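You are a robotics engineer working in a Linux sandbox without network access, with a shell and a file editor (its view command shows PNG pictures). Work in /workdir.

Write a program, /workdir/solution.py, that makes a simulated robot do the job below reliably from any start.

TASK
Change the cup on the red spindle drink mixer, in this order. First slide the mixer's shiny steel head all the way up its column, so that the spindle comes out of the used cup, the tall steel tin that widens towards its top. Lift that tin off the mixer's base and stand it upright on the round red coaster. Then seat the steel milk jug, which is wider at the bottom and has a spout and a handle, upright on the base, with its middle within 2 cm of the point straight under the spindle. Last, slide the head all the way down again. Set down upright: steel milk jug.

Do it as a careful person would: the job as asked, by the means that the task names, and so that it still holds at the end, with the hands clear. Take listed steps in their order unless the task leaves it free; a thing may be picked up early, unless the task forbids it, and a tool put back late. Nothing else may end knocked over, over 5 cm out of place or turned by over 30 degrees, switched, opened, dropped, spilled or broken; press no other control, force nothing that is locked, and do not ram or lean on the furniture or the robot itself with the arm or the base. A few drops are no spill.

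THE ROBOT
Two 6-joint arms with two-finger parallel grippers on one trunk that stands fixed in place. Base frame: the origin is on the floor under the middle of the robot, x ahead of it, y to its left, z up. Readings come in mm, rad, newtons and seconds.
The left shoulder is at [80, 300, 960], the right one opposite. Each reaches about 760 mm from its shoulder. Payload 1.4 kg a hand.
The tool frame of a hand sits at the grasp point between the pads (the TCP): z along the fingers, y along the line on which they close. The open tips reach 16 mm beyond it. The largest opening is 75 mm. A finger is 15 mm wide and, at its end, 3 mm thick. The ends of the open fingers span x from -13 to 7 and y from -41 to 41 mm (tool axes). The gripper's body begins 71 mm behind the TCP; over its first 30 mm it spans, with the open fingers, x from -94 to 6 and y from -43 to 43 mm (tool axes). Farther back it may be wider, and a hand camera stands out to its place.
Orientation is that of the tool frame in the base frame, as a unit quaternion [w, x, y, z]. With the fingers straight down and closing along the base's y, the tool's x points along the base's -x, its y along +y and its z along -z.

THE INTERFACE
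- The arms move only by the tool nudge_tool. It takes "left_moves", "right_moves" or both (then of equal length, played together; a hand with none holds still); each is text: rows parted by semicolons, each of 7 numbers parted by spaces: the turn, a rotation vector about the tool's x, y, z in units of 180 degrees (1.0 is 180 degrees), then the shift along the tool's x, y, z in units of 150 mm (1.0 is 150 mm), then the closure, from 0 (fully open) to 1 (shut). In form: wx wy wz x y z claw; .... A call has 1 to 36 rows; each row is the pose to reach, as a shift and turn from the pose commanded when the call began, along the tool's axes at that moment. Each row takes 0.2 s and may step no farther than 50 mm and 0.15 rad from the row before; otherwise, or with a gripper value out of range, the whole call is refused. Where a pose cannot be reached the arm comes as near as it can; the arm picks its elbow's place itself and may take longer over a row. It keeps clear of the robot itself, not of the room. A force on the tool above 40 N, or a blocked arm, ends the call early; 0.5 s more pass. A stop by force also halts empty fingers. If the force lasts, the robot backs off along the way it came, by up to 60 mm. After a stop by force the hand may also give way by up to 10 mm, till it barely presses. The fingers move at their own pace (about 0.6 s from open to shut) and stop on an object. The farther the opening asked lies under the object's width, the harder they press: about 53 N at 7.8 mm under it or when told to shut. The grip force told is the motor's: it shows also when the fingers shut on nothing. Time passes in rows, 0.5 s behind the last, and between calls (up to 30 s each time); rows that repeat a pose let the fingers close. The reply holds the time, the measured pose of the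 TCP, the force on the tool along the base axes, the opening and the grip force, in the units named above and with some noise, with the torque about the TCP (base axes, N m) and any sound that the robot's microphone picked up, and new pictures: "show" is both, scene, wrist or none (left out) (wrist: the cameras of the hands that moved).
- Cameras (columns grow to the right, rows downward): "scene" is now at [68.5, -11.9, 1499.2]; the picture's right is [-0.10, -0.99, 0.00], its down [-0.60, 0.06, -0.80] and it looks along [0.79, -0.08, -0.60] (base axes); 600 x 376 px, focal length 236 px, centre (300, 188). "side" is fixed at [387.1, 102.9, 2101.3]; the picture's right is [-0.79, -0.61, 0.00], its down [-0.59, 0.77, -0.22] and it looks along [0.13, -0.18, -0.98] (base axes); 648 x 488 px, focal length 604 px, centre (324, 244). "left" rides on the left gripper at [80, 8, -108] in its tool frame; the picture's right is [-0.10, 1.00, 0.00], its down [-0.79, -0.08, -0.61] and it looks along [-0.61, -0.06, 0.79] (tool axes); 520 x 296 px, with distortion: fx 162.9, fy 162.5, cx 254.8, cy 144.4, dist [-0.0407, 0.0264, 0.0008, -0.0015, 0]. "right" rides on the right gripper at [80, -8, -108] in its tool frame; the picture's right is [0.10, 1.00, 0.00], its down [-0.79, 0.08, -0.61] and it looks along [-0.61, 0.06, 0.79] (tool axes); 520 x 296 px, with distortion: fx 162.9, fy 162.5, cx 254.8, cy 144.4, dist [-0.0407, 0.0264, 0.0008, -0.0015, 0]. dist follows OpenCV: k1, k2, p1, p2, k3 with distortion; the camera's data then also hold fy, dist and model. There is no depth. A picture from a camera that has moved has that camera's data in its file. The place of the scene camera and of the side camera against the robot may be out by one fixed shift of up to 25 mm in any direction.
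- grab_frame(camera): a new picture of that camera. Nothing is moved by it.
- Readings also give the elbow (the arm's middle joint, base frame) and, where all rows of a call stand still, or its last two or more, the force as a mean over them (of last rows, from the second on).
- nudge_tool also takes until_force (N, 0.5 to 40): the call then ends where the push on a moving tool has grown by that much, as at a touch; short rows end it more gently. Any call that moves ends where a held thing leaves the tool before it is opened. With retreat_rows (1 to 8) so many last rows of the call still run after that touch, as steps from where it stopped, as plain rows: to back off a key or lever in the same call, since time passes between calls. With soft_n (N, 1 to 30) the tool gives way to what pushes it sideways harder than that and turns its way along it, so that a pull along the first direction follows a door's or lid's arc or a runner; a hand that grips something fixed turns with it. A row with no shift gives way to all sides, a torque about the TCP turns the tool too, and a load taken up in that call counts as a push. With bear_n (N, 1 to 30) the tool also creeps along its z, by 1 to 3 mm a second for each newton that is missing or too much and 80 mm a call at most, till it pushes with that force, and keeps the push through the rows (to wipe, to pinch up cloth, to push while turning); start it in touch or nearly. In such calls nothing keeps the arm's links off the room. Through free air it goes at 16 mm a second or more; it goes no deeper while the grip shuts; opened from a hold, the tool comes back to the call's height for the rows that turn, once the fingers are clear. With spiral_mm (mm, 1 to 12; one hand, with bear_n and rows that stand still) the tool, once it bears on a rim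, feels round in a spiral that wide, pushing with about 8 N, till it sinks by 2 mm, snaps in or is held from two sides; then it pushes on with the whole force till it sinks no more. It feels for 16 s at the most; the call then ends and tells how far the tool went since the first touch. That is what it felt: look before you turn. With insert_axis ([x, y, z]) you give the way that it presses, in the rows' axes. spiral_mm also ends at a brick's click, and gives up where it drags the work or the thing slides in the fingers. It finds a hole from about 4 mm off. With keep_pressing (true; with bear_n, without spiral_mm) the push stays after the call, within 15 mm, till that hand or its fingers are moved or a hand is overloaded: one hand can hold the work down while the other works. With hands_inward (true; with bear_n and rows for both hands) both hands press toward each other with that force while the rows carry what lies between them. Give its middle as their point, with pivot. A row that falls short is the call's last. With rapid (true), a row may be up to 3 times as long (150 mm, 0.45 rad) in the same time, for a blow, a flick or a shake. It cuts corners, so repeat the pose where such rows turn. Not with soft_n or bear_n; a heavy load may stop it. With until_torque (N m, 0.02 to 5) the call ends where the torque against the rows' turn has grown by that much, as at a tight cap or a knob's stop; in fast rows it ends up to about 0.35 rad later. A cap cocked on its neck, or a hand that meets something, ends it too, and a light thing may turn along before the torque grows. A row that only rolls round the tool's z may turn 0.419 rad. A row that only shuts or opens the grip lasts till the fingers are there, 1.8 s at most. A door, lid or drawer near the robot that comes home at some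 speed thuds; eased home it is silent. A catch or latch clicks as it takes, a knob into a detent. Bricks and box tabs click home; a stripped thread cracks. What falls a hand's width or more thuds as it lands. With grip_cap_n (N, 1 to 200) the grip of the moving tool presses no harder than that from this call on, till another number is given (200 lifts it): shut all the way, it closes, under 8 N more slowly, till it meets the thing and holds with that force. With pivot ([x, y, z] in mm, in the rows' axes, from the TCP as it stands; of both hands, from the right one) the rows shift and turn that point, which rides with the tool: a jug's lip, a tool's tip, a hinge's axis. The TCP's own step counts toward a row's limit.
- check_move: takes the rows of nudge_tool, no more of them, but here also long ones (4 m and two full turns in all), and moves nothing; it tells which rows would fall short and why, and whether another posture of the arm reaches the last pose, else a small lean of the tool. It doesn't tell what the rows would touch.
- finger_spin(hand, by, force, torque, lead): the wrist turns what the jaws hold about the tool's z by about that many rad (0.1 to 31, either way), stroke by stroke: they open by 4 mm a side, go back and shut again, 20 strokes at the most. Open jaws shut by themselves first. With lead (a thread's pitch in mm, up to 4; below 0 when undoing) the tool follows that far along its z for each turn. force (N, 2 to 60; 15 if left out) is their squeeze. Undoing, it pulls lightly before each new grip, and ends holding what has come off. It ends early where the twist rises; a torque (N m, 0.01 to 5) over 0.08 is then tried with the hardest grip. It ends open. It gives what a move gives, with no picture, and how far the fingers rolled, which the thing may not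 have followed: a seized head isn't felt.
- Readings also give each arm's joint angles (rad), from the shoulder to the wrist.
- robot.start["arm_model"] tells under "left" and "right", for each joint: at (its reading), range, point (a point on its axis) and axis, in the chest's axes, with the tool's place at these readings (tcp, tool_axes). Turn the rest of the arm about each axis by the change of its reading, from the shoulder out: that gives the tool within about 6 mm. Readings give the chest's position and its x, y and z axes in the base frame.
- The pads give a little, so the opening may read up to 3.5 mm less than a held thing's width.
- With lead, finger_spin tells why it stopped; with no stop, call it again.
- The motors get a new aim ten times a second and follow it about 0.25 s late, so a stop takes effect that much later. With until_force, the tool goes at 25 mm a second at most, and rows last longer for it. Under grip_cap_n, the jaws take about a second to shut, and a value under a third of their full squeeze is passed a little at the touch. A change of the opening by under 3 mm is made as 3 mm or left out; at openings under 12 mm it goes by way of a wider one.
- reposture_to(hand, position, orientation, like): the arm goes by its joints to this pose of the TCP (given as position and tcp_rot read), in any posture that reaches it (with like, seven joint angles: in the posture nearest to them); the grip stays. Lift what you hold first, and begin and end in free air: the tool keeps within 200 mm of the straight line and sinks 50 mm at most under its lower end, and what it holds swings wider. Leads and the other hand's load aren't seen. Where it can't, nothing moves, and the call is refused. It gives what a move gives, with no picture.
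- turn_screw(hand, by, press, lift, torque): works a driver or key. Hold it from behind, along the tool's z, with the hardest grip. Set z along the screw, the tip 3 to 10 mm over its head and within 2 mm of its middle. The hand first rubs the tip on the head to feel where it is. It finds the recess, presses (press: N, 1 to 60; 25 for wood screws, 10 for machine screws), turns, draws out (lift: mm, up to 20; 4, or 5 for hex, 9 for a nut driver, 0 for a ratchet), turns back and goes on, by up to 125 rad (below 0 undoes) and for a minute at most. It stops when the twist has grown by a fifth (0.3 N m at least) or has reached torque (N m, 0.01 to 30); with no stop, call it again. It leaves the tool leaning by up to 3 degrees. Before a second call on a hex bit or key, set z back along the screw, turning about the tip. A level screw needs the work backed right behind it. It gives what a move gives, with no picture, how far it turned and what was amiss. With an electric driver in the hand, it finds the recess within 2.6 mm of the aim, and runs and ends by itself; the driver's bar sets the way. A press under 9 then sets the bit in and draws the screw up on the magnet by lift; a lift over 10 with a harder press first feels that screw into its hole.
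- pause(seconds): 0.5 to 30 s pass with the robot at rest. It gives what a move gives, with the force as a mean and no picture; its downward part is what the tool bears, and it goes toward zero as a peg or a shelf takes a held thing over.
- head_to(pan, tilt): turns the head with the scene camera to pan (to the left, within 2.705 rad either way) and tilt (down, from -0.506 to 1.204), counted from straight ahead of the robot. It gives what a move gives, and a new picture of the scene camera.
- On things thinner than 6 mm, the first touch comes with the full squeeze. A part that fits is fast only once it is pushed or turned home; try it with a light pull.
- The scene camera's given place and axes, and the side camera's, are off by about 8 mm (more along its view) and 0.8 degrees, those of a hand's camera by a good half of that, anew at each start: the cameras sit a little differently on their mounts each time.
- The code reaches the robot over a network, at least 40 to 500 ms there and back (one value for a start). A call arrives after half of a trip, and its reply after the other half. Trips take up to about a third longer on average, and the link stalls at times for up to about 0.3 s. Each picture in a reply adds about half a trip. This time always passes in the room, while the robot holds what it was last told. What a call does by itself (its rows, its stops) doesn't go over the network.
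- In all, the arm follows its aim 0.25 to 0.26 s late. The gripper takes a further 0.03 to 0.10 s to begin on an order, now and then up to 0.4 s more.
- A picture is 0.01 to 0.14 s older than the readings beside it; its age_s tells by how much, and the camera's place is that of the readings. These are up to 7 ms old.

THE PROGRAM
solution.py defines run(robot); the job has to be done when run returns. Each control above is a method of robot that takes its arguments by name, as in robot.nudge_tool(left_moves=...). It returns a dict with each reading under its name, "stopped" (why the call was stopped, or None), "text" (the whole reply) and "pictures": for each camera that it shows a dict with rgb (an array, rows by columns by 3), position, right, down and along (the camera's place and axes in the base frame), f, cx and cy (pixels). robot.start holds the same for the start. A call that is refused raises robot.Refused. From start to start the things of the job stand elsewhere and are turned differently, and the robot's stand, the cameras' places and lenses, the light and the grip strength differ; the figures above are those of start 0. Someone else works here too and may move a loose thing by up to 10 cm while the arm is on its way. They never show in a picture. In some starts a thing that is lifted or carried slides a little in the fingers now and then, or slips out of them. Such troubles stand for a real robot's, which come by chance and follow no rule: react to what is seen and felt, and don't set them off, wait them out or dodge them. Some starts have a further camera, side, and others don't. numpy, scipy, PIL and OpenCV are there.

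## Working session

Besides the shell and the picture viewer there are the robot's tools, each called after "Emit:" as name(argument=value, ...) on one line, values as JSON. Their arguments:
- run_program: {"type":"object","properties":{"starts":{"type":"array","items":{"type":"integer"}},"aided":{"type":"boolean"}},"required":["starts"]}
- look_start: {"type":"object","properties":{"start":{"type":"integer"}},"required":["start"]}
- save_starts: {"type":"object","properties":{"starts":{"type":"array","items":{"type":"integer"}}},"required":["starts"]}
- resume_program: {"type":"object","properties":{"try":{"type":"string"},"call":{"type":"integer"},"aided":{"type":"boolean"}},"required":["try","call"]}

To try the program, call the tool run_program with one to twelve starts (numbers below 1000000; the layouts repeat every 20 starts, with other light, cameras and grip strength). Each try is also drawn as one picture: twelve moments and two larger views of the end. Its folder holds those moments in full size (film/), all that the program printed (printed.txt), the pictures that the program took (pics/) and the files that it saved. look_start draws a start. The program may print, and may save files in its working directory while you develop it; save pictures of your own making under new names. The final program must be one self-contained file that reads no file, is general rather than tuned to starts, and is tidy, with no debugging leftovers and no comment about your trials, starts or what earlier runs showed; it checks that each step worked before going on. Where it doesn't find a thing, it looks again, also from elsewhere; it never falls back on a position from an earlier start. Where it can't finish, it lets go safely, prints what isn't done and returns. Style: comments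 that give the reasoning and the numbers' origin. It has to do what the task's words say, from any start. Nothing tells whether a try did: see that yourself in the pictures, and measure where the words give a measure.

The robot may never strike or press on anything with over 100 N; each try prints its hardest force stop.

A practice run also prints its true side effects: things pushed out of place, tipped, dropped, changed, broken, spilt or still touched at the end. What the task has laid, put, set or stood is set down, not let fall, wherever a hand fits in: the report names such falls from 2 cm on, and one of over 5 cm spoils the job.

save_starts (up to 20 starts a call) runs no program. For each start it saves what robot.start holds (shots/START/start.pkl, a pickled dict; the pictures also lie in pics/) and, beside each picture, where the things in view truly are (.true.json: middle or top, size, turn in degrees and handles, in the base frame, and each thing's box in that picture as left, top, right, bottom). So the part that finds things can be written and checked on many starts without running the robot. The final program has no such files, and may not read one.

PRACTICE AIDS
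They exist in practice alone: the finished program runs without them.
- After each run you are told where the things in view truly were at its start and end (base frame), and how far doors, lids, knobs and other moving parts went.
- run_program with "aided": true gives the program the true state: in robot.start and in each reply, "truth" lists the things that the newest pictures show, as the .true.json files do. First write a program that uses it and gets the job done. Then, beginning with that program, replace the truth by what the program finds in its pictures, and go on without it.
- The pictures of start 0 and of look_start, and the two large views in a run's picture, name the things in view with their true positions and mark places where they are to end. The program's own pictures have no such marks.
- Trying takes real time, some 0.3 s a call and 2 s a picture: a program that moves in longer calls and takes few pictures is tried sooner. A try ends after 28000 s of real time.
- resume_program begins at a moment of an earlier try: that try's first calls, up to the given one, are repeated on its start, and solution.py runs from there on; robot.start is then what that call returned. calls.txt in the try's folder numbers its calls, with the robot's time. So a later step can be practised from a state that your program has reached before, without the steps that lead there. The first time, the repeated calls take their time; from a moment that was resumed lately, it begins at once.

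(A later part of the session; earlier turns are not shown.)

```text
    down 4.4 h 2.3 TRUE [620.0, -198.0, 991.0] foot 922.0 tilt 12 yaw -62.0
    down 4.0 h -1.7 TRUE [620.0, -198.0, 987.0] foot 918.0 tilt 12 yaw -62.0
    down 2.5 h -4.3 TRUE [621.0, -198.0, 985.0] foot 915.0 tilt 13 yaw -63.0
    down -0.1 h -4.4 TRUE [624.0, -197.0, 985.0] foot 915.0 tilt 13 yaw -63.0
   !! MOVED 104 213.3 steel milk jug [  3.  -4. -10.] yaw -68.0 tilt 0 L [311.4, 381.7, 1114.4] R [592.0, -208.2, 1051.5]
213.3 104 open [ 583.4 -212.5 1039.7] trim [0. 0. 0.] op 27.5 0.0 bend [-1.5  5.   0.9] TRUE [627.0, -201.0, 975.0] foot 920.0 tilt 0 yaw -68.0
216.0 105 away [ 532.1 -203.4 1078.5] trim [0. 0. 0.] op 27.5 0.1 bend [-1.5  5.   0.9] TRUE [627.0, -201.0, 975.0] foot 920.0 tilt 0 yaw -68.0
PUT [ 7.1 -1.3  0. ]
survey TRUE [497.0, 147.0, 970.0] foot 905.0 tilt 0 yaw 12.0 TRUE [627.0, -201.0, 975.0] foot 920.0 tilt 0 yaw -68.0 [493. 143. 905.]
242.2 121 bar [ 536.  -195.5 1347.8] trim [ 4.1 -0.6 -5.8] op 44.4 0.1 bend [-1.6  5.5 -0.6] 
244.1 122 bar shut [ 538.  -195.3 1338.1] trim [ 4.1 -0.6 -5.8] op 9.9 50.8 bend [-1.6  5.5 -0.6] 
   slid F -6 -59.7 58.3 [655.0, -190.0, 1116.0] 0
   !! call 125 259.6 None ['heard: thud']
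   slid F -6 -118.0 -0.0 [655.0, -190.0, 1116.0] 0
   slid F -6 -118.5 -0.0 [655.0, -190.0, 1116.0] 0
survey TRUE [497.0, 147.0, 970.0] foot 905.0 tilt 0 yaw 12.0 TRUE [627.0, -201.0, 975.0] foot 920.0 tilt 0 yaw -68.0 [493. 143. 905.]

start 23: the program ran to its end; ended at 310 s after 165 calls; force stops 0; side effects: none; picture: runs/012_start23/film.png
truly, at the start (base frame, mm): mixer head middle [684.0, -240.0, 1215.0], slid to -0.0 (shut 0.0, open 120.0); mixing tin middle [670.0, -240.0, 985.0], turned 0.0 degrees; cork coaster middle [535.0, 252.0, 902.0], turned -80.0 degrees; steel milk jug middle [594.0, 44.0, 955.0], turned 0.0 degrees; drink mixer base top [670.0, -240.0, 920.0], turned -90.0 degrees; mixer spindle middle [670.0, -240.0, 1038.0], turned to 0.0 degrees (shut 0.0, open 360.0); mixer speed knob middle [760.0, -295.0, 933.0], turned to 0.0 degrees (shut 0.0, open 120.0); drink mixer middle [705.0, -240.0, 1116.0], turned -90.0 degrees; rocks glass middle [780.0, 160.0, 943.0], turned 0.0 degrees; rocks glass middle [800.0, 380.0, 943.0], turned 0.0 degrees; garnish drawer middle [692.0, -26.0, 751.0], slid to 0.0 (shut 0.0, open 400.0)
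truly, at the end (base frame, mm): mixer head middle [684.0, -240.0, 1215.0], slid to -0.0 (shut 0.0, open 120.0); mixing tin middle [542.0, 252.0, 970.0], turned 39.0 degrees; cork coaster middle [535.0, 252.0, 902.0], turned -80.0 degrees; steel milk jug middle [684.0, -251.0, 975.0], turned -58.0 degrees; drink mixer base top [670.0, -240.0, 920.0], turned -90.0 degrees; mixer spindle middle [670.0, -240.0, 1038.0], turned to 0.0 degrees (shut 0.0, open 360.0)
truly, parts that move: mixer head slides from 0 (shut) to 120 (open) mm: -0 at the start, -0 to 120 on the way, -0 at the end; mixer spindle turns from 0 (shut) to 360 (open) degrees: 0 at the start, 0 to 0 on the way, 0 at the end; mixer speed knob turns from 0 (shut) to 120 (open) degrees: 0 at the start, 0 to 0 on the way, 0 at the end; garnish drawer slides from 0 (shut) to 400 (open) mm: 0 at the start, 0 to 0 on the way, 0 at the end; press ram slides from 0 (shut) to 75 (open) mm: -0 at the start, -0 to -0 on the way, -0 at the end
] foot 915.0 tilt 10 yaw -10.0
222.9 123 carry [ 596.6  -40.3 1029. ] trim [-1.4  2.3 11.2] op 7.2 51.8 bend [ 1.8 -1.2 -0.4] TRUE [598.0, -14.0, 983.0] foot 915.0 tilt 10 yaw -10.0
226.3 124 carry [ 544.2 -115.2 1033.2] trim [-1.4  2.3 11.2] op 7.2 52.0 bend [ 1.8 -1.2 -0.4] TRUE [557.0, -95.0, 991.0] foot 922.0 tilt 12 yaw -30.0
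230.6 126 carry [ 504.6 -187.6 1028.5] trim [ 0.3 -0.8  5.2] op 7.2 51.8 bend [ 1.8 -1.2 -0.4] TRUE [526.0, -172.0, 990.0] foot 921.0 tilt 12 yaw -50.0
233.1 127 carry [ 545.9 -262.9 1049.7] trim [ 0.3 -0.8  5.2] op 7.2 51.9 bend [ 1.8 -1.2 -0.4] TRUE [566.0, -249.0, 1010.0] foot 941.0 tilt 12 yaw -50.0
hold [ -6.    4.    6.    0.5 -10. ] lean [ -0.7 -12.2  -0.1] 0.29 foot [ 585.2 -235.9  953.4] [17.   1.8 11.9] TRUE [566.0, -249.0, 1010.0] foot 941.0 tilt 12 yaw -50.0
240.2 131 above [ 663.1 -257.7 1050.6] trim [ 3.8 -1.5 -2.9] op 7.2 52.0 bend [ 1.4 -3.1 -0. ] TRUE [676.0, -245.0, 1002.0] foot 935.0 tilt 9 yaw -50.0
    down 1.2 h 13.4 TRUE [677.0, -246.0, 1001.0] foot 934.0 tilt 9 yaw -50.0
    down 4.9 h 8.5 TRUE [676.0, -246.0, 996.0] foot 929.0 tilt 9 yaw -50.0
    down 6.1 h 2.4 TRUE [676.0, -246.0, 990.0] foot 923.0 tilt 9 yaw -50.0
    down 4.1 h -1.7 TRUE [677.0, -246.0, 986.0] foot 919.0 tilt 9 yaw -50.0
    down 2.5 h -4.2 TRUE [678.0, -246.0, 983.0] foot 916.0 tilt 10 yaw -50.0
    down 0.3 h -4.3 TRUE [680.0, -246.0, 984.0] foot 916.0 tilt 11 yaw -51.0
   !! MOVED 139 249.9 steel milk jug [ 4. -5. -9.] yaw -58.0 tilt 0 L [311.2, 363.6, 1112.0] R [659.7, -262.8, 1024.7]
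249.9 139 open [ 666.3 -258.  1032.3] trim [0. 0. 0.] op 28.3 0.0 bend [ 1.4 -3.1 -0. ] TRUE [684.0, -251.0, 975.0] foot 920.0 tilt 0 yaw -58.0
252.4 140 away [ 615.4 -249.3 1069.8] trim [0. 0. 0.] op 28.3 0.1 bend [ 1.4 -3.1 -0. ] TRUE [684.0, -251.0, 975.0] foot 920.0 tilt 0 yaw -58.0
PUT [11.6 -2.6  0. ]
survey TRUE [542.0, 252.0, 970.0] foot 905.0 tilt 0 yaw 39.0 TRUE [684.0, -251.0, 975.0] foot 920.0 tilt 0 yaw -58.0 [535. 252. 905.]
271.7 152 bar [ 607.  -235.5 1337.3] trim [ 2.9 -2.4  1.3] op 45.1 0.1 bend [ 1.7 -2.1  0.9] 
273.6 153 bar shut [ 607.5 -235.6 1336.9] trim [ 2.9 -2.4  1.3] op 9.6 51.7 bend [ 1.7 -2.1  0.9] 
   slid F -6 -63.3 55.1 [705.0, -240.0, 1116.0] 0
   !! call 156 288.8 None ['heard: thud']
   slid F -6 -118.5 -0.0 [705.0, -240.0, 1116.0] 0
   slid F -6 -119.2 -0.0 [705.0, -240.0, 1116.0] 0
survey TRUE [542.0, 252.0, 970.0] foot 905.0 tilt 0 yaw 39.0 TRUE [684.0, -251.0, 975.0] foot 920.0 tilt 0 yaw -58.0 [535. 252. 905.]

start 24: the program crashed; ended at 225 s after 120 calls; force stops 0; side effects: mixing tin tipped; drink mixer was pushed out of place; drink mixer cord was pushed out of place; picture: runs/012_start24/film.png
truly, at the start (base frame, mm): mixer head middle [684.0, -190.0, 1215.0], slid to -0.0 (shut 0.0, open 120.0); mixing tin middle [670.0, -190.0, 985.0], turned 0.0 degrees; cork coaster middle [549.0, 314.0, 902.0], turned 12.0 degrees; steel milk jug middle [531.0, 86.0, 955.0], turned 0.0 degrees; drink mixer base top [670.0, -190.0, 920.0], turned -90.0 degrees; mixer spindle middle [670.0, -190.0, 1038.0], turned to 0.0 degrees (shut 0.0, open 360.0); mixer speed knob middle [760.0, -245.0, 933.0], turned to 0.0 degrees (shut 0.0, open 120.0); drink mixer middle [705.0, -190.0, 1116.0], turned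 -90.0 degrees; rocks glass middle [780.0, 210.0, 943.0], turned 0.0 degrees; garnish drawer middle [692.0, 24.0, 751.0], slid to 0.0 (shut 0.0, open 400.0); rocks glass middle [800.0, 430.0, 943.0], turned 0.0 degrees
truly, at the end (base frame, mm): mixer head middle [624.0, -30.0, 1294.0], slid to 79.3 (shut 0.0, open 120.0); mixing tin middle [764.0, 22.0, 950.0], turned -71.0 degrees; cork coaster middle [549.0, 314.0, 902.0], turned 12.0 degrees; steel milk jug middle [531.0, 86.0, 955.0], turned 0.0 degrees; drink mixer base top [622.0, -17.0, 920.0], turned -175.0 degrees; mixer speed knob middle [575.0, -111.0, 933.0], turned to 0.0 degrees (shut 0.0, open 120.0); drink mixer plug middle [684.0, -305.0, 918.0], turned -9.0 degrees; drink mixer cord middle [670.0, -263.0, 916.0]
truly, parts that move: mixer head slides from 0 (shut) to 120 (open) mm: -0 at the start, -0 to 120 on the way, 79.3 at the end; mixer spindle turns from 0 (shut) to 360 (open) degrees: 0 at the start, -182 to 39.8 on the way, -29 at the end; mixer speed knob turns from 0 (shut) to 120 (open) degrees: 0 at the start, 0 to 0 on the way, 0 at the end; garnish drawer slides from 0 (shut) to 400 (open) mm: 0 at the start, 0 to 0 on the way, 0 at the end
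921.0 tilt 1 yaw -12.0
hold [-2.   6.  -8.   0.8  0. ] lean [ 1.  -1.7  0. ] 0.26 foot [ 707.3 -127.3  933.7] [ 0.3 -1.3 10.7] TRUE [719.0, -134.0, 987.0] foot 921.0 tilt 1 yaw -12.0
170.9 90 carry [ 714.1 -175.5 1067.3] trim [ -9.7 -35.  -29.6] op 20.7 51.5 bend [1.5 2.5 1.6] TRUE [720.0, -134.0, 989.0] foot 922.0 tilt 2 yaw -11.0
181.6 95 carry [ 539.7 -185.9 1059.7] trim [-35.  35. -35.] op 20.7 50.9 bend [1.5 2.5 1.6] TRUE [550.0, -148.0, 985.0] foot 920.0 tilt 0 yaw -15.0
190.4 100 carry [ 558.9  -51.3 1050.7] trim [ 16.4 -35.  -35. ] op 21.0 50.9 bend [1.5 2.5 1.6] TRUE [612.0, -24.0, 990.0] foot 920.0 tilt 8 yaw -69.0
   !! MOVED 101 193.2 mixing tin [136.  44. -41.] yaw -68.0 tilt 72 L [309.2, 382.4, 1114.7] R [609.9, -13.4, 1051.3]
hold [-15.    0.2  -3.    0.8   4.5] lean [-1.   4.8  0.1] 0.08 foot [559.7  15.5 909.2] [-176.3  -12.5   20.2] TRUE [748.0, 20.0, 949.0] foot 887.0 tilt 72 yaw -68.0
   !! MOVED 107 204.3 mixing tin [8. 0. 0.] yaw -72.0 tilt 74 L [309.2, 382.4, 1114.7] R [632.9, -8.8, 1048.5]
   !! MOVED 108 205.7 mixing tin [6. 2. 1.] yaw -70.0 tilt 74 L [309.3, 382.3, 1114.7] R [636.0, -8.5, 1048.5]
209.7 111 above [ 627.    -2.7 1043.1] trim [ 35. -35.  35.] op 20.7 50.9 bend [1.5 3.  1.9] TRUE [762.0, 22.0, 950.0] foot 889.0 tilt 74 yaw -70.0
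   !! call 112 211.4 stopped in row 2 (right hand): the arm was blocked; the commanded pose is now the measured one []
    down 2.9 h 0.7 TRUE [762.0, 22.0, 950.0] foot 889.0 tilt 74 yaw -70.0
    down 0.7 h -0.1 TRUE [764.0, 22.0, 950.0] foot 890.0 tilt 75 yaw -71.0
215.4 115 open [ 623.3    2.4 1038.8] trim [0. 0. 0.] op 27.9 0.7 bend [1.5 3.  1.9] TRUE [764.0, 22.0, 950.0] foot 890.0 tilt 75 yaw -71.0
217.9 116 away [ 579.2  -25.8 1072.9] trim [0. 0. 0.] op 27.6 0.0 bend [1.5 3.  1.9] TRUE [764.0, 22.0, 950.0] foot 890.0 tilt 75 yaw -71.0
PUT [164.  37. -10.]
survey TRUE [764.0, 22.0, 950.0] foot 890.0 tilt 75 yaw -71.0 TRUE [531.0, 86.0, 955.0] foot 900.0 tilt 0 yaw 0.0 [549. 314. 905.]
Traceback (most recent call last):
  File "solution.py", line 852, in run
    j.survey()
    ~~~~~~~~^^
  File "solution.py", line 726, in survey
    if TRUTH[NAMES[v]]['tilt']>20: raise RuntimeError('fallen')
                                   ^^^^^^^^^^^^^^^^^^^^^^^^^^^^
RuntimeError: fallen

start 25: the program ran to its end; ended at 340 s after 168 calls; force stops 0; side effects: none; picture: runs/012_start25/film.png
truly, at the start (base frame, mm): mixer head middle [684.0, -190.0, 1215.0], slid to -0.0 (shut 0.0, open 120.0); mixing tin middle [670.0, -190.0, 985.0], turned 0.0 degrees; cork coaster middle [541.0, 278.0, 902.0], turned 52.0 degrees; steel milk jug middle [603.0, 101.0, 955.0], turned 0.0 degrees; drink mixer base top [670.0, -190.0, 920.0], turned -90.0 degrees; mixer spindle middle [670.0, -190.0, 1038.0], turned to 0.0 degrees (shut 0.0, open 360.0); mixer speed knob middle [760.0, -245.0, 933.0], turned to 0.0 degrees (shut 0.0, open 120.0); drink mixer middle [705.0, -190.0, 1116.0], turned -90.0 degrees; rocks glass middle [780.0, 210.0, 943.0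], turned 0.0 degrees; garnish drawer middle [692.0, 24.0, 751.0], slid to 0.0 (shut 0.0, open 400.0); rocks glass middle [800.0, 430.0, 943.0], turned 0.0 degrees
truly, at the end (base frame, mm): mixer head middle [684.0, -190.0, 1215.0], slid to -0.0 (shut 0.0, open 120.0); mixing tin middle [552.0, 282.0, 970.0], turned 53.0 degrees; cork coaster middle [541.0, 278.0, 902.0], turned 52.0 degrees; steel milk jug middle [682.0, -194.0, 975.0], turned -47.0 degrees; drink mixer base top [670.0, -190.0, 920.0], turned -90.0 degrees; mixer spindle middle [670.0, -190.0, 1038.0], turned to 0.0 degrees (shut 0.0, open 360.0)
truly, parts that move: mixer head slides from 0 (shut) to 120 (open) mm: -0 at the start, -0 to 120 on the way, -0 at the end; mixer spindle turns from 0 (shut) to 360 (open) degrees: 0 at the start, 0 to 0 on the way, 0 at the end; mixer speed knob turns from 0 (shut) to 120 (open) degrees: 0 at the start, 0 to 0 on the way, 0 at the end; garnish drawer slides from 0 (shut) to 400 (open) mm: 0 at the start, 0 to 0 on the way, 0 at the end; press ram slides from 0 (shut) to 75 (open) mm: -0 at the start, -0 to -0 on the way, -0 at the end
 65.6 1029.7] trim [-2.1 -0.8  6. ] op 6.3 51.3 bend [-0.4  2.1 -1.1] TRUE [604.0, 98.0, 973.0] foot 911.0 tilt 6 yaw -5.0
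241.2 124 carry [ 585.8    8.4 1028.8] trim [-2.1 -0.8  6. ] op 6.3 51.5 bend [-0.4  2.1 -1.1] TRUE [599.0, 42.0, 973.0] foot 911.0 tilt 6 yaw -5.0
243.7 125 carry [ 555.2  -65.5 1030.9] trim [-2.1 -0.8  6. ] op 6.3 50.9 bend [-0.4  2.1 -1.1] TRUE [568.0, -32.0, 976.0] foot 914.0 tilt 6 yaw -5.0
247.6 126 carry [ 496.1 -144.  1035. ] trim [-2.1 -0.8  6. ] op 6.3 51.0 bend [-0.4  2.1 -1.1] TRUE [523.0, -117.0, 981.0] foot 918.0 tilt 6 yaw -35.0
250.7 127 carry [ 518.8 -219.2 1058.1] trim [-2.1 -0.8  6. ] op 6.3 50.9 bend [-0.4  2.1 -1.1] TRUE [550.0, -196.0, 1005.0] foot 942.0 tilt 6 yaw -45.0
hold [  1.5   1.2   8.5   2.8 -10. ] lean [  0.9 -10.5  -0. ] 0.29 foot [ 563.4 -198.9  948.5] [19.7  7.8 11. ] TRUE [566.0, -207.0, 997.0] foot 933.0 tilt 7 yaw -45.0
262.8 134 above [ 645.4 -217.8 1053.3] trim [ 2.6 -0.3 -2. ] op 6.3 51.1 bend [-0.1  1.5 -1.7] TRUE [676.0, -193.0, 998.0] foot 935.0 tilt 6 yaw -44.0
    down 1.1 h 13.0 TRUE [676.0, -193.0, 997.0] foot 934.0 tilt 6 yaw -44.0
    down 6.1 h 6.9 TRUE [675.0, -193.0, 991.0] foot 928.0 tilt 6 yaw -44.0
    down 5.6 h 1.3 TRUE [675.0, -193.0, 985.0] foot 923.0 tilt 6 yaw -44.0
    down 4.1 h -2.8 TRUE [676.0, -193.0, 981.0] foot 918.0 tilt 6 yaw -44.0
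    down 0.1 h -3.0 TRUE [679.0, -192.0, 981.0] foot 918.0 tilt 7 yaw -44.0
   !! MOVED 141 273.0 steel milk jug [ 3. -2. -6.] yaw -47.0 tilt 0 L [301.7, 369.2, 1108.7] R [653.0, -210.1, 1040.4]
273.0 141 open [ 648.4 -217.3 1036. ] trim [0. 0. 0.] op 28.4 0.1 bend [-0.1  1.5 -1.7] TRUE [682.0, -194.0, 975.0] foot 920.0 tilt 0 yaw -47.0
275.7 142 away [ 597.5 -207.8 1072.1] trim [0. 0. 0.] op 28.4 0.1 bend [-0.1  1.5 -1.7] TRUE [682.0, -194.0, 975.0] foot 920.0 tilt 0 yaw -47.0
PUT [7.2 2.6 0. ]
survey TRUE [552.0, 282.0, 970.0] foot 905.0 tilt 0 yaw 53.0 TRUE [682.0, -194.0, 975.0] foot 920.0 tilt 0 yaw -47.0 [541. 278. 905.]
298.8 155 bar [ 584.7 -195.4 1342.1] trim [ 2.6 -1.3 -1.3] op 44.9 0.0 bend [ 1.   1.4 -1.9] 
300.7 156 bar shut [ 584.8 -195.3 1342.1] trim [ 2.6 -1.3 -1.3] op 9.6 50.8 bend [ 1.   1.4 -1.9] 
   slid F -6 -60.4 57.9 [705.0, -190.0, 1116.0] 0
   !! call 159 316.4 None ['heard: thud']
   slid F -6 -117.9 -0.0 [705.0, -190.0, 1116.0] 0
   slid F -6 -118.9 -0.0 [705.0, -190.0, 1116.0] 0
survey TRUE [552.0, 282.0, 970.0] foot 905.0 tilt 0 yaw 53.0 TRUE [682.0, -194.0, 975.0] foot 920.0 tilt 0 yaw -47.0 [541. 278. 905.]

start 26: the program ran to its end; ended at 344 s after 194 calls; force stops 0; side effects: none; picture: runs/012_start26/film.png
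truly, at the start (base frame, mm): mixer head middle [684.0, -190.0, 1215.0], slid to -0.0 (shut 0.0, open 120.0); mixing tin middle [670.0, -190.0, 985.0], turned 0.0 degrees; cork coaster middle [558.0, 318.0, 902.0], turned -104.0 degrees; steel milk jug middle [564.0, 10.0, 955.0], turned 0.0 degrees; drink mixer base top [670.0, -190.0, 920.0], turned -90.0 degrees; mixer spindle middle [670.0, -190.0, 1038.0], turned to 0.0 degrees (shut 0.0, open 360.0); drink mixer middle [705.0, -190.0, 1116.0], turned -90.0 degrees; rocks glass middle [780.0, 210.0, 943.0], turned 0.0 degrees; garnish drawer middle [692.0, 24.0, 751.0], slid to 0.0 (shut 0.0, open 400.0); rocks glass middle [800.0, 430.0, 943.0], turned 0.0 degrees
truly, at the end (base frame, mm): mixer head middle [684.0, -190.0, 1215.0], slid to -0.0 (shut 0.0, open 120.0); mixing tin middle [564.0, 320.0, 970.0], turned 54.0 degrees; cork coaster middle [559.0, 318.0, 902.0], turned -104.0 degrees; steel milk jug middle [680.0, -199.0, 975.0], turned -53.0 degrees; drink mixer base top [670.0, -190.0, 920.0], turned -90.0 degrees; mixer spindle middle [670.0, -190.0, 1038.0], turned to 0.0 degrees (shut 0.0, open 360.0)
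truly, parts that move: mixer head slides from 0 (shut) to 120 (open) mm: -0 at the start, -0 to 120 on the way, -0 at the end; mixer spindle turns from 0 (shut) to 360 (open) degrees: 0 at the start, 0 to 0 on the way, 0 at the end; garnish drawer slides from 0 (shut) to 400 (open) mm: 0 at the start, 0 to 0 on the way, 0 at the end; mixer speed knob turns from 0 (shut) to 120 (open) degrees: 0 at the start, 0 to 0 on the way, 0 at the end; press ram slides from 0 (shut) to 75 (open) mm: -0 at the start, -0 to -0 on the way, -0 at the end; ice crusher crank turns from 0 (shut) to 360 (open) degrees: -0 at the start, -0 to -0 on the way, -0 at the end
ean [  5.8 -10.5   0. ] 0.29 foot [576.2  26.1 914.9] [16.  14.1 13.4] TRUE [579.0, 11.0, 965.0] foot 901.0 tilt 7 yaw -9.0
256.7 152 carry [ 551.6  -15.1 1030. ] trim [-4.4 -1.5  2.6] op 7.8 56.1 bend [-1.7  1.5  1. ] TRUE [563.0, 9.0, 976.0] foot 913.0 tilt 7 yaw -9.0
259.2 153 carry [ 538.4  -73.1 1029. ] trim [-4.4 -1.5  2.6] op 7.8 55.3 bend [-1.7  1.5  1. ] TRUE [553.0, -51.0, 974.0] foot 912.0 tilt 6 yaw -19.0
263.5 155 carry [ 499.8 -146.7 1031.1] trim [-0.9  0.2  2.3] op 7.6 56.4 bend [-1.7  1.5  1. ] TRUE [519.0, -127.0, 975.0] foot 912.0 tilt 6 yaw -39.0
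266.7 156 carry [ 537.  -221.7 1050.8] trim [-0.9  0.2  2.3] op 7.6 55.8 bend [-1.7  1.5  1. ] TRUE [560.0, -204.0, 996.0] foot 933.0 tilt 6 yaw -49.0
hold [ -4.    2.2   9.    0.8 -10. ] lean [-0.  -9.  -0.1] 0.28 foot [ 556.4 -190.4  941.4] [10.9  1.   7.9] TRUE [559.0, -202.0, 996.0] foot 933.0 tilt 6 yaw -49.0
274.6 160 above [ 646.  -211.5 1048.8] trim [ 2.6  1.1 -3.4] op 7.6 56.0 bend [-0.9  2.4  1. ] TRUE [675.0, -197.0, 998.0] foot 933.0 tilt 8 yaw -50.0
    down 0.6 h 13.8 TRUE [675.0, -197.0, 997.0] foot 932.0 tilt 8 yaw -50.0
    down 6.9 h 6.9 TRUE [674.0, -197.0, 990.0] foot 926.0 tilt 8 yaw -50.0
    down 5.2 h 1.7 TRUE [674.0, -197.0, 985.0] foot 920.0 tilt 8 yaw -50.0
    down 3.1 h -1.4 TRUE [675.0, -197.0, 982.0] foot 917.0 tilt 8 yaw -50.0
    down 0.1 h -1.6 TRUE [677.0, -196.0, 983.0] foot 917.0 tilt 9 yaw -50.0
   !! MOVED 167 283.1 steel milk jug [ 3. -3. -8.] yaw -53.0 tilt 0 L [311.7, 382.2, 1114.9] R [651.8, -208.2, 1038.4]
283.1 167 open [ 647.9 -208.7 1032.8] trim [0. 0. 0.] op 27.6 0.1 bend [-0.9  2.4  1. ] TRUE [680.0, -199.0, 975.0] foot 920.0 tilt 0 yaw -53.0
285.6 168 away [ 599.3 -197.2 1071. ] trim [0. 0. 0.] op 27.6 0.2 bend [-0.9  2.4  1. ] TRUE [680.0, -199.0, 975.0] foot 920.0 tilt 0 yaw -53.0
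PUT [ 6.5 -1.4  0. ]
survey TRUE [564.0, 320.0, 970.0] foot 905.0 tilt 0 yaw 54.0 TRUE [680.0, -199.0, 975.0] foot 920.0 tilt 0 yaw -53.0 [559. 318. 905.]
305.5 181 bar [ 594.4 -189.7 1343.6] trim [ 1.2 -0.3 -1.8] op 45.0 0.0 bend [-2.   1.8  0. ] 
307.5 182 bar shut [ 595.  -189.5 1340.7] trim [ 1.2 -0.3 -1.8] op 9.7 56.2 bend [-2.   1.8  0. ] 
   slid F -6 -60.3 57.5 [705.0, -190.0, 1116.0] 0
   !! call 185 322.5 None ['heard: thud']
   slid F -6 -117.7 -0.0 [705.0, -190.0, 1116.0] 0
   slid F -6 -118.5 -0.0 [705.0, -190.0, 1116.0] 0
survey TRUE [564.0, 320.0, 970.0] foot 905.0 tilt 0 yaw 54.0 TRUE [680.0, -199.0, 975.0] foot 920.0 tilt 0 yaw -53.0 [559. 318. 905.]

start 28: the program ran to its end; ended at 330 s after 170 calls; force stops 0; side effects: none; picture: runs/012_start28/film.png
truly, at the start (base frame, mm): mixer head middle [684.0, -140.0, 1215.0], slid to -0.0 (shut 0.0, open 120.0); mixing tin middle [670.0, -140.0, 985.0], turned 0.0 degrees; cork coaster middle [625.0, 294.0, 902.0], turned -165.0 degrees; steel milk jug middle [620.0, 46.0, 955.0], turned 0.0 degrees; drink mixer base top [670.0, -140.0, 920.0], turned -90.0 degrees; mixer spindle middle [670.0, -140.0, 1038.0], turned to 0.0 degrees (shut 0.0, open 360.0); mixer speed knob middle [760.0, -195.0, 933.0], turned to 0.0 degrees (shut 0.0, open 120.0); rocks glass middle [780.0, 260.0, 943.0], turned 0.0 degrees; garnish drawer middle [692.0, 74.0, 751.0], slid to 0.0 (shut 0.0, open 400.0); drink mixer middle [705.0, -140.0, 1116.0], turned -90.0 degrees; lime half middle [795.0, 125.0, 926.0], turned 0.0 degrees; rocks glass middle [800.0, 480.0, 943.0], turned 0.0 degrees
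truly, at the end (base frame, mm): mixer head middle [684.0, -140.0, 1215.0], slid to -0.0 (shut 0.0, open 120.0); mixing tin middle [627.0, 294.0, 970.0], turned 23.0 degrees; cork coaster middle [625.0, 294.0, 902.0], turned -165.0 degrees; steel milk jug middle [682.0, -151.0, 975.0], turned -64.0 degrees; drink mixer base top [670.0, -140.0, 920.0], turned -90.0 degrees
truly, parts that move: mixer head slides from 0 (shut) to 120 (open) mm: -0 at the start, -0 to 120 on the way, -0 at the end; mixer spindle turns from 0 (shut) to 360 (open) degrees: 0 at the start, 0 to 0 on the way, 0 at the end; mixer speed knob turns from 0 (shut) to 120 (open) degrees: 0 at the start, 0 to 0 on the way, 0 at the end; garnish drawer slides from 0 (shut) to 400 (open) mm: 0 at the start, 0 to 0 on the way, 0 at the end; press ram slides from 0 (shut) to 75 (open) mm: -0 at the start, -0 to -0 on the way, -0 at the end; ice crusher crank turns from 0 (shut) to 360 (open) degrees: -0 at the start, -0 to -0 on the way, -0 at the end
 1021. ] trim [ 2.1  1.1 -0.8] op 7.3 59.9 bend [-0.3 -0.7  0.3] TRUE [645.0, 51.0, 969.0] foot 905.0 tilt 7 yaw -16.0
hold [ 1.5  2.   0.   0.  -9. ] lean [ 4.4 -8.4  0. ] 0.26 foot [637.6  60.2 919. ] [-7.5  3.3  9.5] TRUE [645.0, 51.0, 969.0] foot 905.0 tilt 7 yaw -16.0
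234.5 126 carry [ 619.1   16.6 1036.6] trim [-3.3  1.1 13.1] op 7.3 60.0 bend [-0.6 -0.8  0.6] TRUE [623.0, 40.0, 985.0] foot 920.0 tilt 8 yaw -17.0
237.5 127 carry [ 547.1  -29.  1036.6] trim [-3.3  1.1 13.1] op 7.3 59.9 bend [-0.6 -0.8  0.6] TRUE [553.0, -7.0, 985.0] foot 920.0 tilt 8 yaw -27.0
242.0 129 carry [ 507.7  -99.1 1032.8] trim [-0.4 -0.   6.2] op 7.3 60.7 bend [-0.6 -0.8  0.6] TRUE [520.0, -80.0, 982.0] foot 918.0 tilt 8 yaw -47.0
hold [-16.    1.8   7.    2.2  -5. ] lean [ 2.1 -5.9 -0. ] 0.20 foot [ 562.3 -129.6  949.4] [-5.4  0.5  5.9] TRUE [561.0, -145.0, 1004.0] foot 939.0 tilt 8 yaw -57.0
255.6 136 above [ 659.  -162.7 1048.6] trim [ 4.1  0.1 -3.1] op 7.2 60.1 bend [-0.1 -1.   0.4] TRUE [675.0, -148.0, 999.0] foot 934.0 tilt 8 yaw -56.0
    down 0.0 h 14.0 TRUE [676.0, -148.0, 999.0] foot 934.0 tilt 8 yaw -56.0
    down 6.8 h 7.2 TRUE [675.0, -148.0, 992.0] foot 927.0 tilt 8 yaw -56.0
    down 6.4 h 0.8 TRUE [675.0, -148.0, 985.0] foot 920.0 tilt 8 yaw -56.0
    down 3.2 h -2.4 TRUE [676.0, -148.0, 982.0] foot 917.0 tilt 8 yaw -56.0
    down 0.3 h -2.7 TRUE [680.0, -147.0, 983.0] foot 917.0 tilt 9 yaw -57.0
   !! MOVED 143 264.8 steel milk jug [ 1. -4. -8.] yaw -64.0 tilt 0 L [299.3, 378.2, 1109.4] R [660.2, -162.9, 1028.8]
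264.8 143 open [ 662.9 -160.8 1031.9] trim [0. 0. 0.] op 28.2 0.1 bend [-0.1 -1.   0.4] TRUE [681.0, -151.0, 975.0] foot 920.0 tilt 0 yaw -64.0
267.4 144 away [ 612.7 -149.8 1069.2] trim [0. 0. 0.] op 28.2 0.0 bend [-0.1 -1.   0.4] TRUE [681.0, -151.0, 975.0] foot 920.0 tilt 0 yaw -64.0
PUT [10.1 -1.8  0. ]
survey TRUE [627.0, 294.0, 970.0] foot 905.0 tilt 0 yaw 23.0 TRUE [681.0, -151.0, 975.0] foot 920.0 tilt 0 yaw -64.0 [625. 294. 905.]
289.8 157 bar [ 594.  -141.5 1344.8] trim [ 2.8 -0.8  0.8] op 45.0 0.0 bend [-0.6 -1.3  0.4] 
291.9 158 bar shut [ 595.6 -140.9 1338.1] trim [ 2.8 -0.8  0.8] op 9.4 59.8 bend [-0.6 -1.3  0.4] 
   slid F -6 -59.7 58.0 [705.0, -140.0, 1116.0] 0
   !! call 161 307.3 None ['heard: thud']
   slid F -6 -117.7 -0.0 [705.0, -140.0, 1116.0] 0
   slid F -6 -118.9 -0.0 [705.0, -140.0, 1116.0] 0
survey TRUE [627.0, 294.0, 970.0] foot 905.0 tilt 0 yaw 23.0 TRUE [682.0, -151.0, 975.0] foot 920.0 tilt 0 yaw -64.0 [625. 294. 905.]

start 30: the program ran to its end; ended at 278 s after 164 calls; force stops 0; side effects: none; picture: runs/012_start30/film.png
truly, at the start (base frame, mm): mixer head middle [684.0, -290.0, 1215.0], slid to -0.0 (shut 0.0, open 120.0); mixing tin middle [670.0, -290.0, 985.0], turned 0.0 degrees; cork coaster middle [578.0, 238.0, 902.0], turned -142.0 degrees; steel milk jug middle [601.0, -137.0, 955.0], turned 0.0 degrees; drink mixer base top [670.0, -290.0, 920.0], turned -90.0 degrees; mixer spindle middle [670.0, -290.0, 1038.0], turned to 0.0 degrees (shut 0.0, open 360.0); drink mixer middle [705.0, -290.0, 1116.0], turned -90.0 degrees; mixer speed knob middle [760.0, -345.0, 933.0], turned to 0.0 degrees (shut 0.0, open 120.0); garnish drawer middle [692.0, -76.0, 751.0], slid to 0.0 (shut 0.0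, open 400.0); rocks glass middle [800.0, 330.0, 943.0], turned 0.0 degrees; rocks glass middle [780.0, 110.0, 943.0], turned 0.0 degrees; lime half middle [795.0, -100.0, 926.0], turned 0.0 degrees
truly, at the end (base frame, mm): mixer head middle [684.0, -290.0, 1215.0], slid to -0.0 (shut 0.0, open 120.0); mixing tin middle [575.0, 253.0, 970.0], turned 34.0 degrees; cork coaster middle [578.0, 238.0, 902.0], turned -142.0 degrees; steel milk jug middle [683.0, -301.0, 975.0], turned -47.0 degrees; drink mixer base top [670.0, -290.0, 920.0], turned -90.0 degrees; mixer spindle middle [670.0, -290.0, 1038.0], turned to 0.0 degrees (shut 0.0, open 360.0)
truly, parts that move: mixer head slides from 0 (shut) to 120 (open) mm: -0 at the start, -0 to 120 on the way, -0 at the end; mixer spindle turns from 0 (shut) to 360 (open) degrees: 0 at the start, 0 to 0 on the way, 0 at the end; mixer speed knob turns from 0 (shut) to 120 (open) degrees: 0 at the start, 0 to 0 on the way, 0 at the end; garnish drawer slides from 0 (shut) to 400 (open) mm: 0 at the start, 0 to 0 on the way, 0 at the end; press ram slides from 0 (shut) to 75 (open) mm: -0 at the start, -0 to -0 on the way, -0 at the end; ice crusher crank turns from 0 (shut) to 360 (open) degrees: -0 at the start, -0 to -0 on the way, -0 at the end
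 0.  -0.2 -1.2] op 7.2 57.1 bend [ 1.4  1.6 -0.5] TRUE [614.0, -138.0, 964.0] foot 901.0 tilt 6 yaw -8.0
hold [ 17.    3.2   0.   -0.5 -13. ] lean [  6.2 -11.3  -0. ] 0.31 foot [ 616.3 -115.7  915.7] [22.7 22.6 13.2] TRUE [614.0, -138.0, 964.0] foot 901.0 tilt 6 yaw -8.0
192.4 116 carry [ 594.  -162.6 1027.6] trim [ 0.  -0.2 -1.2] op 7.2 57.3 bend [ 1.6  1.9 -0.4] TRUE [606.0, -141.0, 975.0] foot 912.0 tilt 6 yaw -8.0
196.2 117 carry [ 519.  -192.1 1026.6] trim [ 0.  -0.2 -1.2] op 7.2 57.0 bend [ 1.6  1.9 -0.4] TRUE [546.0, -175.0, 979.0] foot 914.0 tilt 8 yaw -38.0
199.6 119 carry [ 497.2 -266.3 1029.8] trim [-1.   1.3  3.4] op 7.2 56.5 bend [ 1.6  1.9 -0.4] TRUE [527.0, -251.0, 983.0] foot 917.0 tilt 8 yaw -48.0
hold [ -1.    5.    7.    1.8 -10. ] lean [  0.5 -11.2  -0. ] 0.26 foot [ 569.8 -285.5  948.2] [19.2  6.3 11.7] TRUE [566.0, -301.0, 1000.0] foot 935.0 tilt 7 yaw -47.0
213.3 129 above [ 650.8 -310.1 1051.5] trim [ 0.8 -0.2 -7.7] op 7.2 57.0 bend [ 2.   0.4 -0.4] TRUE [676.0, -298.0, 998.0] foot 935.0 tilt 7 yaw -48.0
    down 6.0 h 7.5 TRUE [674.0, -298.0, 992.0] foot 929.0 tilt 6 yaw -48.0
    down 3.1 h 4.4 TRUE [674.0, -298.0, 989.0] foot 926.0 tilt 6 yaw -48.0
    down 6.8 h -2.4 TRUE [673.0, -299.0, 982.0] foot 920.0 tilt 6 yaw -48.0
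    down 1.6 h -4.0 TRUE [674.0, -298.0, 981.0] foot 918.0 tilt 6 yaw -48.0
    down -0.1 h -3.9 TRUE [677.0, -298.0, 982.0] foot 918.0 tilt 7 yaw -48.0
   !! MOVED 136 220.8 steel milk jug [ 6. -3. -6.] yaw -47.0 tilt 0 L [298.0, 384.3, 1108.5] R [653.3, -313.4, 1039.4]
220.8 136 open [ 651.6 -310.1 1035.8] trim [0. 0. 0.] op 28.1 0.1 bend [ 2.   0.4 -0.4] TRUE [683.0, -301.0, 975.0] foot 920.0 tilt 0 yaw -47.0
223.2 137 away [ 600.  -302.1 1074.2] trim [0. 0. 0.] op 28.1 0.2 bend [ 2.   0.4 -0.4] TRUE [683.0, -301.0, 975.0] foot 920.0 tilt 0 yaw -47.0
PUT [ 8.2 -4.4  0. ]
survey TRUE [575.0, 253.0, 970.0] foot 905.0 tilt 0 yaw 34.0 TRUE [683.0, -301.0, 975.0] foot 920.0 tilt 0 yaw -47.0 [578. 238. 905.]
241.8 151 bar [ 593.6 -285.  1342. ] trim [ 2.   0.1 -2.2] op 44.8 0.1 bend [1.8 1.6 0.1] 
243.5 152 bar shut [ 594.  -284.4 1340.4] trim [ 2.   0.1 -2.2] op 9.9 57.3 bend [1.8 1.6 0.1] 
   slid F -6 -60.3 58.1 [705.0, -290.0, 1116.0] 0
   !! call 155 258.2 None ['heard: thud']
   slid F -6 -118.4 -0.0 [705.0, -290.0, 1116.0] 0
   slid F -6 -119.0 -0.0 [705.0, -290.0, 1116.0] 0
survey TRUE [575.0, 253.0, 970.0] foot 905.0 tilt 0 yaw 34.0 TRUE [683.0, -301.0, 975.0] foot 920.0 tilt 0 yaw -47.0 [578. 238. 905.]

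start 31: the program crashed; ended at 53 s after 23 calls; force stops 2, the hardest at 40 N; side effects: drink mixer head is still touched; picture: runs/012_start31/film.png
truly, at the start (base frame, mm): mixer head middle [734.0, -240.0, 1215.0], slid to -0.0 (shut 0.0, open 120.0); mixing tin middle [720.0, -240.0, 985.0], turned 0.0 degrees; cork coaster middle [708.0, 167.0, 902.0], turned -86.0 degrees; steel milk jug middle [570.0, -65.0, 955.0], turned 0.0 degrees; drink mixer base top [720.0, -240.0, 920.0], turned -90.0 degrees; mixer spindle middle [720.0, -240.0, 1038.0], turned to 0.0 degrees (shut 0.0, open 360.0); drink mixer middle [755.0, -240.0, 1116.0], turned -90.0 degrees
truly, at the end (base frame, mm): mixer head middle [733.0, -240.0, 1292.0], slid to 77.2 (shut 0.0, open 120.0); mixing tin middle [720.0, -240.0, 985.0], turned 0.0 degrees; cork coaster middle [708.0, 167.0, 902.0], turned -86.0 degrees; steel milk jug middle [570.0, -65.0, 955.0], turned 0.0 degrees; drink mixer base top [720.0, -240.0, 920.0], turned -90.0 degrees; mixer spindle middle [720.0, -240.0, 1115.0], turned to 0.0 degrees (shut 0.0, open 360.0); drink mixer middle [755.0, -240.0, 1116.0], turned -90.0 degrees
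truly, parts that move: mixer head slides from 0 (shut) to 120 (open) mm: -0 at the start, -0 to 110.2 on the way, 77.2 at the end; mixer spindle turns from 0 (shut) to 360 (open) degrees: 0 at the start, 0 to 0 on the way, 0 at the end; mixer speed knob turns from 0 (shut) to 120 (open) degrees: 0 at the start, 0 to 0 on the way, 0 at the end
survey TRUE [720.0, -240.0, 985.0] foot 920.0 tilt 0 yaw 0.0 TRUE [570.0, -65.0, 955.0] foot 900.0 tilt 0 yaw 0.0 [708. 167. 905.]
seat [ 756.5 -250.   923. ] 0.5253734483095469
 24.9 15 bar [ 682.7 -248.9 1222.5] trim [ 3.4 -2.3 -2. ] op 45.0 0.2 bend [ 1.4 -6.5 -1.7] 
 26.5 16 bar shut [ 683.8 -249.6 1216.8] trim [ 3.4 -2.3 -2. ] op 9.6 52.2 bend [ 1.4 -6.5 -1.7] 
   slid F 18 52.4 51.9 [755.0, -240.0, 1116.0] 0
   slid F 18 101.6 99.7 [755.0, -240.0, 1116.0] 0
   slid F 18 111.4 110.2 [754.0, -240.0, 1116.0] 0
   !! call 21 51.2 stopped in row 11 (right hand): the force on the tool passed its limit at 40 N (the readings are from after the stop); the commanded pose is now the measured one []
   slid F 18 129.3 78.2 [756.0, -240.0, 1116.0] 0
   !! call 22 52.4 stopped in row 3 (right hand): the force on the tool passed its limit at 40 N (the readings are from after the stop); the commanded pose is now the measured one []
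   slid F 18 60.9 77.3 [755.0, -240.0, 1116.0] 0
Traceback (most recent call last):
  File "solution.py", line 849, in run
    j.link.call('head_to',pan=0.3,tilt=0.8); j.link.call('head_to',pan=-0.3,tilt=0.6); j.survey(); j.slide(True)
                                                                                                   ~~~~~~~^^^^^^
  File "solution.py", line 837, in slide
    arm.play(rows); z=arm.read()[0][2]; print('   slid F',force,'%.1f'%(z-p0[2]),TRUTH['mixer head']['now'],TRUTH['drink mixer']['centre'],TRUTH['drink mixer']['tilt'])
    ~~~~~~~~^^^^^^
  File "solution.py", line 349, in play
    stopped = self.link.call("nudge_tool", **{f"{self.name}_moves": text}, **options)["stopped"]
              ~~~~~~~~~~~~~~^^^^^^^^^^^^^^^^^^^^^^^^^^^^^^^^^^^^^^^^^^^^^^^^^^^^^^^^^
  File "solution.py", line 688, in call
    r=_call(self,control,**a); LOG.append(dict(r,control=control)); _note(r)
  File "solution.py", line 238, in call
    reply = getattr(self.robot, control)(**arguments)
Refused: row 1 steps farther than a row can; nothing moved

start 34: the program crashed; ended at 300 s after 178 calls; force stops 8, the hardest at 40 N; side effects: drink mixer plug tipped; drink mixer head is still touched; picture: runs/012_start34/film.png
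truly, at the start (base frame, mm): mixer head middle [734.0, -190.0, 1215.0], slid to -0.0 (shut 0.0, open 120.0); mixing tin middle [720.0, -190.0, 985.0], turned 0.0 degrees; cork coaster middle [607.0, 223.0, 902.0], turned -49.0 degrees; steel milk jug middle [584.0, 67.0, 955.0], turned 0.0 degrees; drink mixer base top [720.0, -190.0, 920.0], turned -90.0 degrees; mixer spindle middle [720.0, -190.0, 1038.0], turned to 0.0 degrees (shut 0.0, open 360.0); drink mixer middle [755.0, -190.0, 1116.0], turned -90.0 degrees; rocks glass middle [830.0, 210.0, 943.0], turned 0.0 degrees
truly, at the end (base frame, mm): mixer head middle [733.0, -186.0, 1332.0], slid to 112.6 (shut 0.0, open 120.0); mixing tin middle [619.0, 229.0, 970.0], turned 27.0 degrees; cork coaster middle [607.0, 223.0, 902.0], turned -49.0 degrees; steel milk jug middle [715.0, -194.0, 980.0], turned -49.0 degrees; drink mixer base top [703.0, -188.0, 926.0], turned -88.0 degrees; mixer spindle middle [712.0, -187.0, 1156.0], turned to -2.7 degrees (shut 0.0, open 360.0); drink mixer middle [746.0, -186.0, 1120.0], turned -88.0 degrees; mixer speed knob middle [795.0, -239.0, 935.0], turned to 0.0 degrees (shut 0.0, open 120.0)
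truly, parts that move: mixer head slides from 0 (shut) to 120 (open) mm: -0 at the start, -0 to 118.2 on the way, 112.6 at the end; mixer spindle turns from 0 (shut) to 360 (open) degrees: 0 at the start, -2.7 to 0 on the way, -2.7 at the end; mixer speed knob turns from 0 (shut) to 120 (open) degrees: 0 at the start, 0 to 0 on the way, 0 at the end; garnish drawer slides from 0 (shut) to 400 (open) mm: 0 at the start, 0 to 0 on the way, 0 at the end; press ram slides from 0 (shut) to 75 (open) mm: -0 at the start, -0 to -0 on the way, -0 at the end
0, -192.0, 989.0] foot 926.0 tilt 6 yaw -48.0
    down 5.5 h 2.4 TRUE [705.0, -192.0, 983.0] foot 920.0 tilt 6 yaw -48.0
    down 2.8 h -0.3 TRUE [708.0, -191.0, 981.0] foot 918.0 tilt 7 yaw -49.0
    down 0.3 h -0.5 TRUE [710.0, -191.0, 982.0] foot 917.0 tilt 7 yaw -49.0
   !! MOVED 155 268.9 steel milk jug [ 4. -3. -6.] yaw -49.0 tilt 0 L [316.8, 378.0, 1116.7] R [697.0, -211.7, 1016.4]
268.9 155 open [ 704.4 -213.2 1026.2] trim [0. 0. 0.] op 27.5 0.0 bend [ 0.3 -3.5 -1.5] TRUE [712.0, -194.0, 975.0] foot 920.0 tilt 0 yaw -49.0
271.4 156 away [ 661.2 -203.4 1081.4] trim [0. 0. 0.] op 27.5 0.1 bend [ 0.3 -3.5 -1.5] TRUE [712.0, -194.0, 975.0] foot 920.0 tilt 0 yaw -49.0
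PUT [5.6 0.9 0. ]
survey TRUE [619.0, 229.0, 970.0] foot 905.0 tilt 0 yaw 27.0 TRUE [712.0, -194.0, 975.0] foot 920.0 tilt 0 yaw -49.0 [607. 223. 905.]
294.9 173 bar [ 669.3 -194.4 1345.1] trim [-17.2  -3.7 -35. ] op 44.5 0.0 bend [ 1.  -4.2 -0.4] 
296.8 174 bar shut [ 672.5 -194.2 1336.7] trim [-17.2  -3.7 -35. ] op 9.1 56.8 bend [ 1.  -4.2 -0.4] 
   !! MOVED 175 297.8 drink mixer [7. 0. 3.] yaw -88.0 tilt 3 L [316.6, 378.2, 1116.7] R [687.5, -191.4, 1302.9]
   slid F -6 -0.6 112.6 [748.0, -186.0, 1121.0] 3
   slid F -8 22.0 112.6 [746.0, -186.0, 1120.0] 2
Traceback (most recent call last):
  File "solution.py", line 855, in run
    j.slide(False); j.survey()
    ~~~~~~~^^^^^^^
  File "solution.py", line 837, in slide
    arm.play(rows); z=arm.read()[0][2]; print('   slid F',force,'%.1f'%(z-p0[2]),TRUTH['mixer head']['now'],TRUTH['drink mixer']['centre'],TRUTH['drink mixer']['tilt'])
    ~~~~~~~~^^^^^^
  File "solution.py", line 349, in play
    stopped = self.link.call("nudge_tool", **{f"{self.name}_moves": text}, **options)["stopped"]
              ~~~~~~~~~~~~~~^^^^^^^^^^^^^^^^^^^^^^^^^^^^^^^^^^^^^^^^^^^^^^^^^^^^^^^^^
  File "solution.py", line 688, in call
    r=_call(self,control,**a); LOG.append(dict(r,control=control)); _note(r)
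  File "solution.py", line 238, in call
    reply = getattr(self.robot, control)(**arguments)
Refused: row 1 steps farther than a row can; nothing moved

start 36: the program ran to its end; ended at 296 s after 166 calls; force stops 0; side effects: none; picture: runs/012_start36/film.png
truly, at the start (base frame, mm): mixer head middle [734.0, -240.0, 1215.0], slid to -0.0 (shut 0.0, open 120.0); mixing tin middle [720.0, -240.0, 985.0], turned 0.0 degrees; cork coaster middle [588.0, 240.0, 902.0], turned 40.0 degrees; steel milk jug middle [619.0, 11.0, 955.0], turned 0.0 degrees; drink mixer base top [720.0, -240.0, 920.0], turned -90.0 degrees; mixer spindle middle [720.0, -240.0, 1038.0], turned to 0.0 degrees (shut 0.0, open 360.0); mixer speed knob middle [810.0, -295.0, 933.0], turned to 0.0 degrees (shut 0.0, open 120.0); drink mixer middle [755.0, -240.0, 1116.0], turned -90.0 degrees
truly, at the end (base frame, mm): mixer head middle [733.0, -240.0, 1215.0], slid to -0.0 (shut 0.0, open 120.0); mixing tin middle [594.0, 242.0, 970.0], turned 6.0 degrees; cork coaster middle [588.0, 240.0, 902.0], turned 40.0 degrees; steel milk jug middle [730.0, -254.0, 975.0], turned -65.0 degrees; drink mixer base top [719.0, -240.0, 920.0], turned -90.0 degrees; mixer spindle middle [719.0, -240.0, 1038.0], turned to -0.0 degrees (shut 0.0, open 360.0)
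truly, parts that move: mixer head slides from 0 (shut) to 120 (open) mm: -0 at the start, -0 to 120 on the way, -0 at the end; mixer spindle turns from 0 (shut) to 360 (open) degrees: 0 at the start, 0 to 0 on the way, -0 at the end; mixer speed knob turns from 0 (shut) to 120 (open) degrees: 0 at the start, 0 to 0 on the way, 0 at the end; garnish drawer slides from 0 (shut) to 400 (open) mm: 0 at the start, 0 to 0 on the way, 0 at the end; press ram slides from 0 (shut) to 75 (open) mm: -0 at the start, -0 to -0 on the way, -0 at the end
] foot 897.0 tilt 8 yaw -15.0
hold [ 15.   -1.8  -3.    1.  -13. ] lean [  6.9 -10.2   0. ] 0.19 foot [633.9  31.7 911.4] [12.4 10.  11.9] TRUE [639.0, 15.0, 962.0] foot 897.0 tilt 8 yaw -15.0
206.3 120 carry [ 598.2  -20.6 1034.9] trim [-2.2 -0.7  6.2] op 4.7 53.8 bend [-1.4  2.4  1.2] TRUE [618.0, 4.0, 978.0] foot 912.0 tilt 8 yaw -15.0
208.2 121 carry [ 596.   -74.7 1035.2] trim [-2.2 -0.7  6.2] op 4.7 54.5 bend [-1.4  2.4  1.2] TRUE [614.0, -47.0, 980.0] foot 914.0 tilt 9 yaw -15.0
211.4 122 carry [ 554.5 -149.6 1038.2] trim [-2.2 -0.7  6.2] op 4.3 53.5 bend [-1.4  2.4  1.2] TRUE [582.0, -130.0, 981.0] foot 915.0 tilt 9 yaw -36.0
214.5 123 carry [ 526.2 -219.  1038.8] trim [-2.2 -0.7  6.2] op 4.3 53.9 bend [-1.4  2.4  1.2] TRUE [558.0, -207.0, 979.0] foot 914.0 tilt 8 yaw -55.0
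hold [ -4.5   2.5  10.    0.8 -11.5] lean [ -0.  -10.   -0.1] 0.29 foot [ 610.8 -231.4  942.8] [15.8 -0.1  8.3] TRUE [606.0, -247.0, 997.0] foot 932.0 tilt 8 yaw -56.0
225.5 130 above [ 684.8 -257.9 1050.7] trim [ 2.2 -0.4 -7.1] op 4.3 54.0 bend [-0.2  3.   1.4] TRUE [720.0, -249.0, 997.0] foot 930.0 tilt 10 yaw -56.0
    down 5.7 h 5.9 TRUE [720.0, -249.0, 991.0] foot 925.0 tilt 10 yaw -56.0
    down 2.0 h 3.9 TRUE [720.0, -249.0, 990.0] foot 922.0 tilt 10 yaw -56.0
    down 5.4 h -1.5 TRUE [720.0, -249.0, 984.0] foot 917.0 tilt 10 yaw -56.0
    down 1.1 h -2.7 TRUE [721.0, -249.0, 984.0] foot 916.0 tilt 10 yaw -56.0
   !! MOVED 136 232.5 steel milk jug [ 8. -5. -9.] yaw -65.0 tilt 0 L [306.1, 382.2, 1109.3] R [690.0, -260.9, 1047.8]
232.5 136 open [ 686.  -257.1 1037.7] trim [0. 0. 0.] op 28.4 0.0 bend [-0.2  3.   1.4] TRUE [730.0, -254.0, 975.0] foot 920.0 tilt 0 yaw -65.0
235.0 137 away [ 636.8 -248.4 1075.4] trim [0. 0. 0.] op 28.4 0.1 bend [-0.2  3.   1.4] TRUE [730.0, -254.0, 975.0] foot 920.0 tilt 0 yaw -65.0
PUT [10.4 -4.6  0. ]
survey TRUE [594.0, 242.0, 970.0] foot 905.0 tilt 0 yaw 6.0 TRUE [730.0, -254.0, 975.0] foot 920.0 tilt 0 yaw -65.0 [588. 240. 905.]
258.1 153 bar [ 647.9 -239.4 1338.9] trim [ 1.4 -2.4  0.4] op 44.8 0.1 bend [-1.3  2.1  0.6] 
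259.8 154 bar shut [ 647.9 -239.3 1339.4] trim [ 1.4 -2.4  0.4] op 9.5 54.5 bend [-1.3  2.1  0.6] 
   slid F -6 -63.3 55.0 [754.0, -240.0, 1116.0] 0
   !! call 157 274.7 None ['heard: thud']
   slid F -6 -117.6 -0.0 [754.0, -240.0, 1116.0] 0
   slid F -6 -118.7 -0.0 [754.0, -240.0, 1116.0] 0
survey TRUE [594.0, 242.0, 970.0] foot 905.0 tilt 0 yaw 6.0 TRUE [730.0, -254.0, 975.0] foot 920.0 tilt 0 yaw -65.0 [588. 240. 905.]
```

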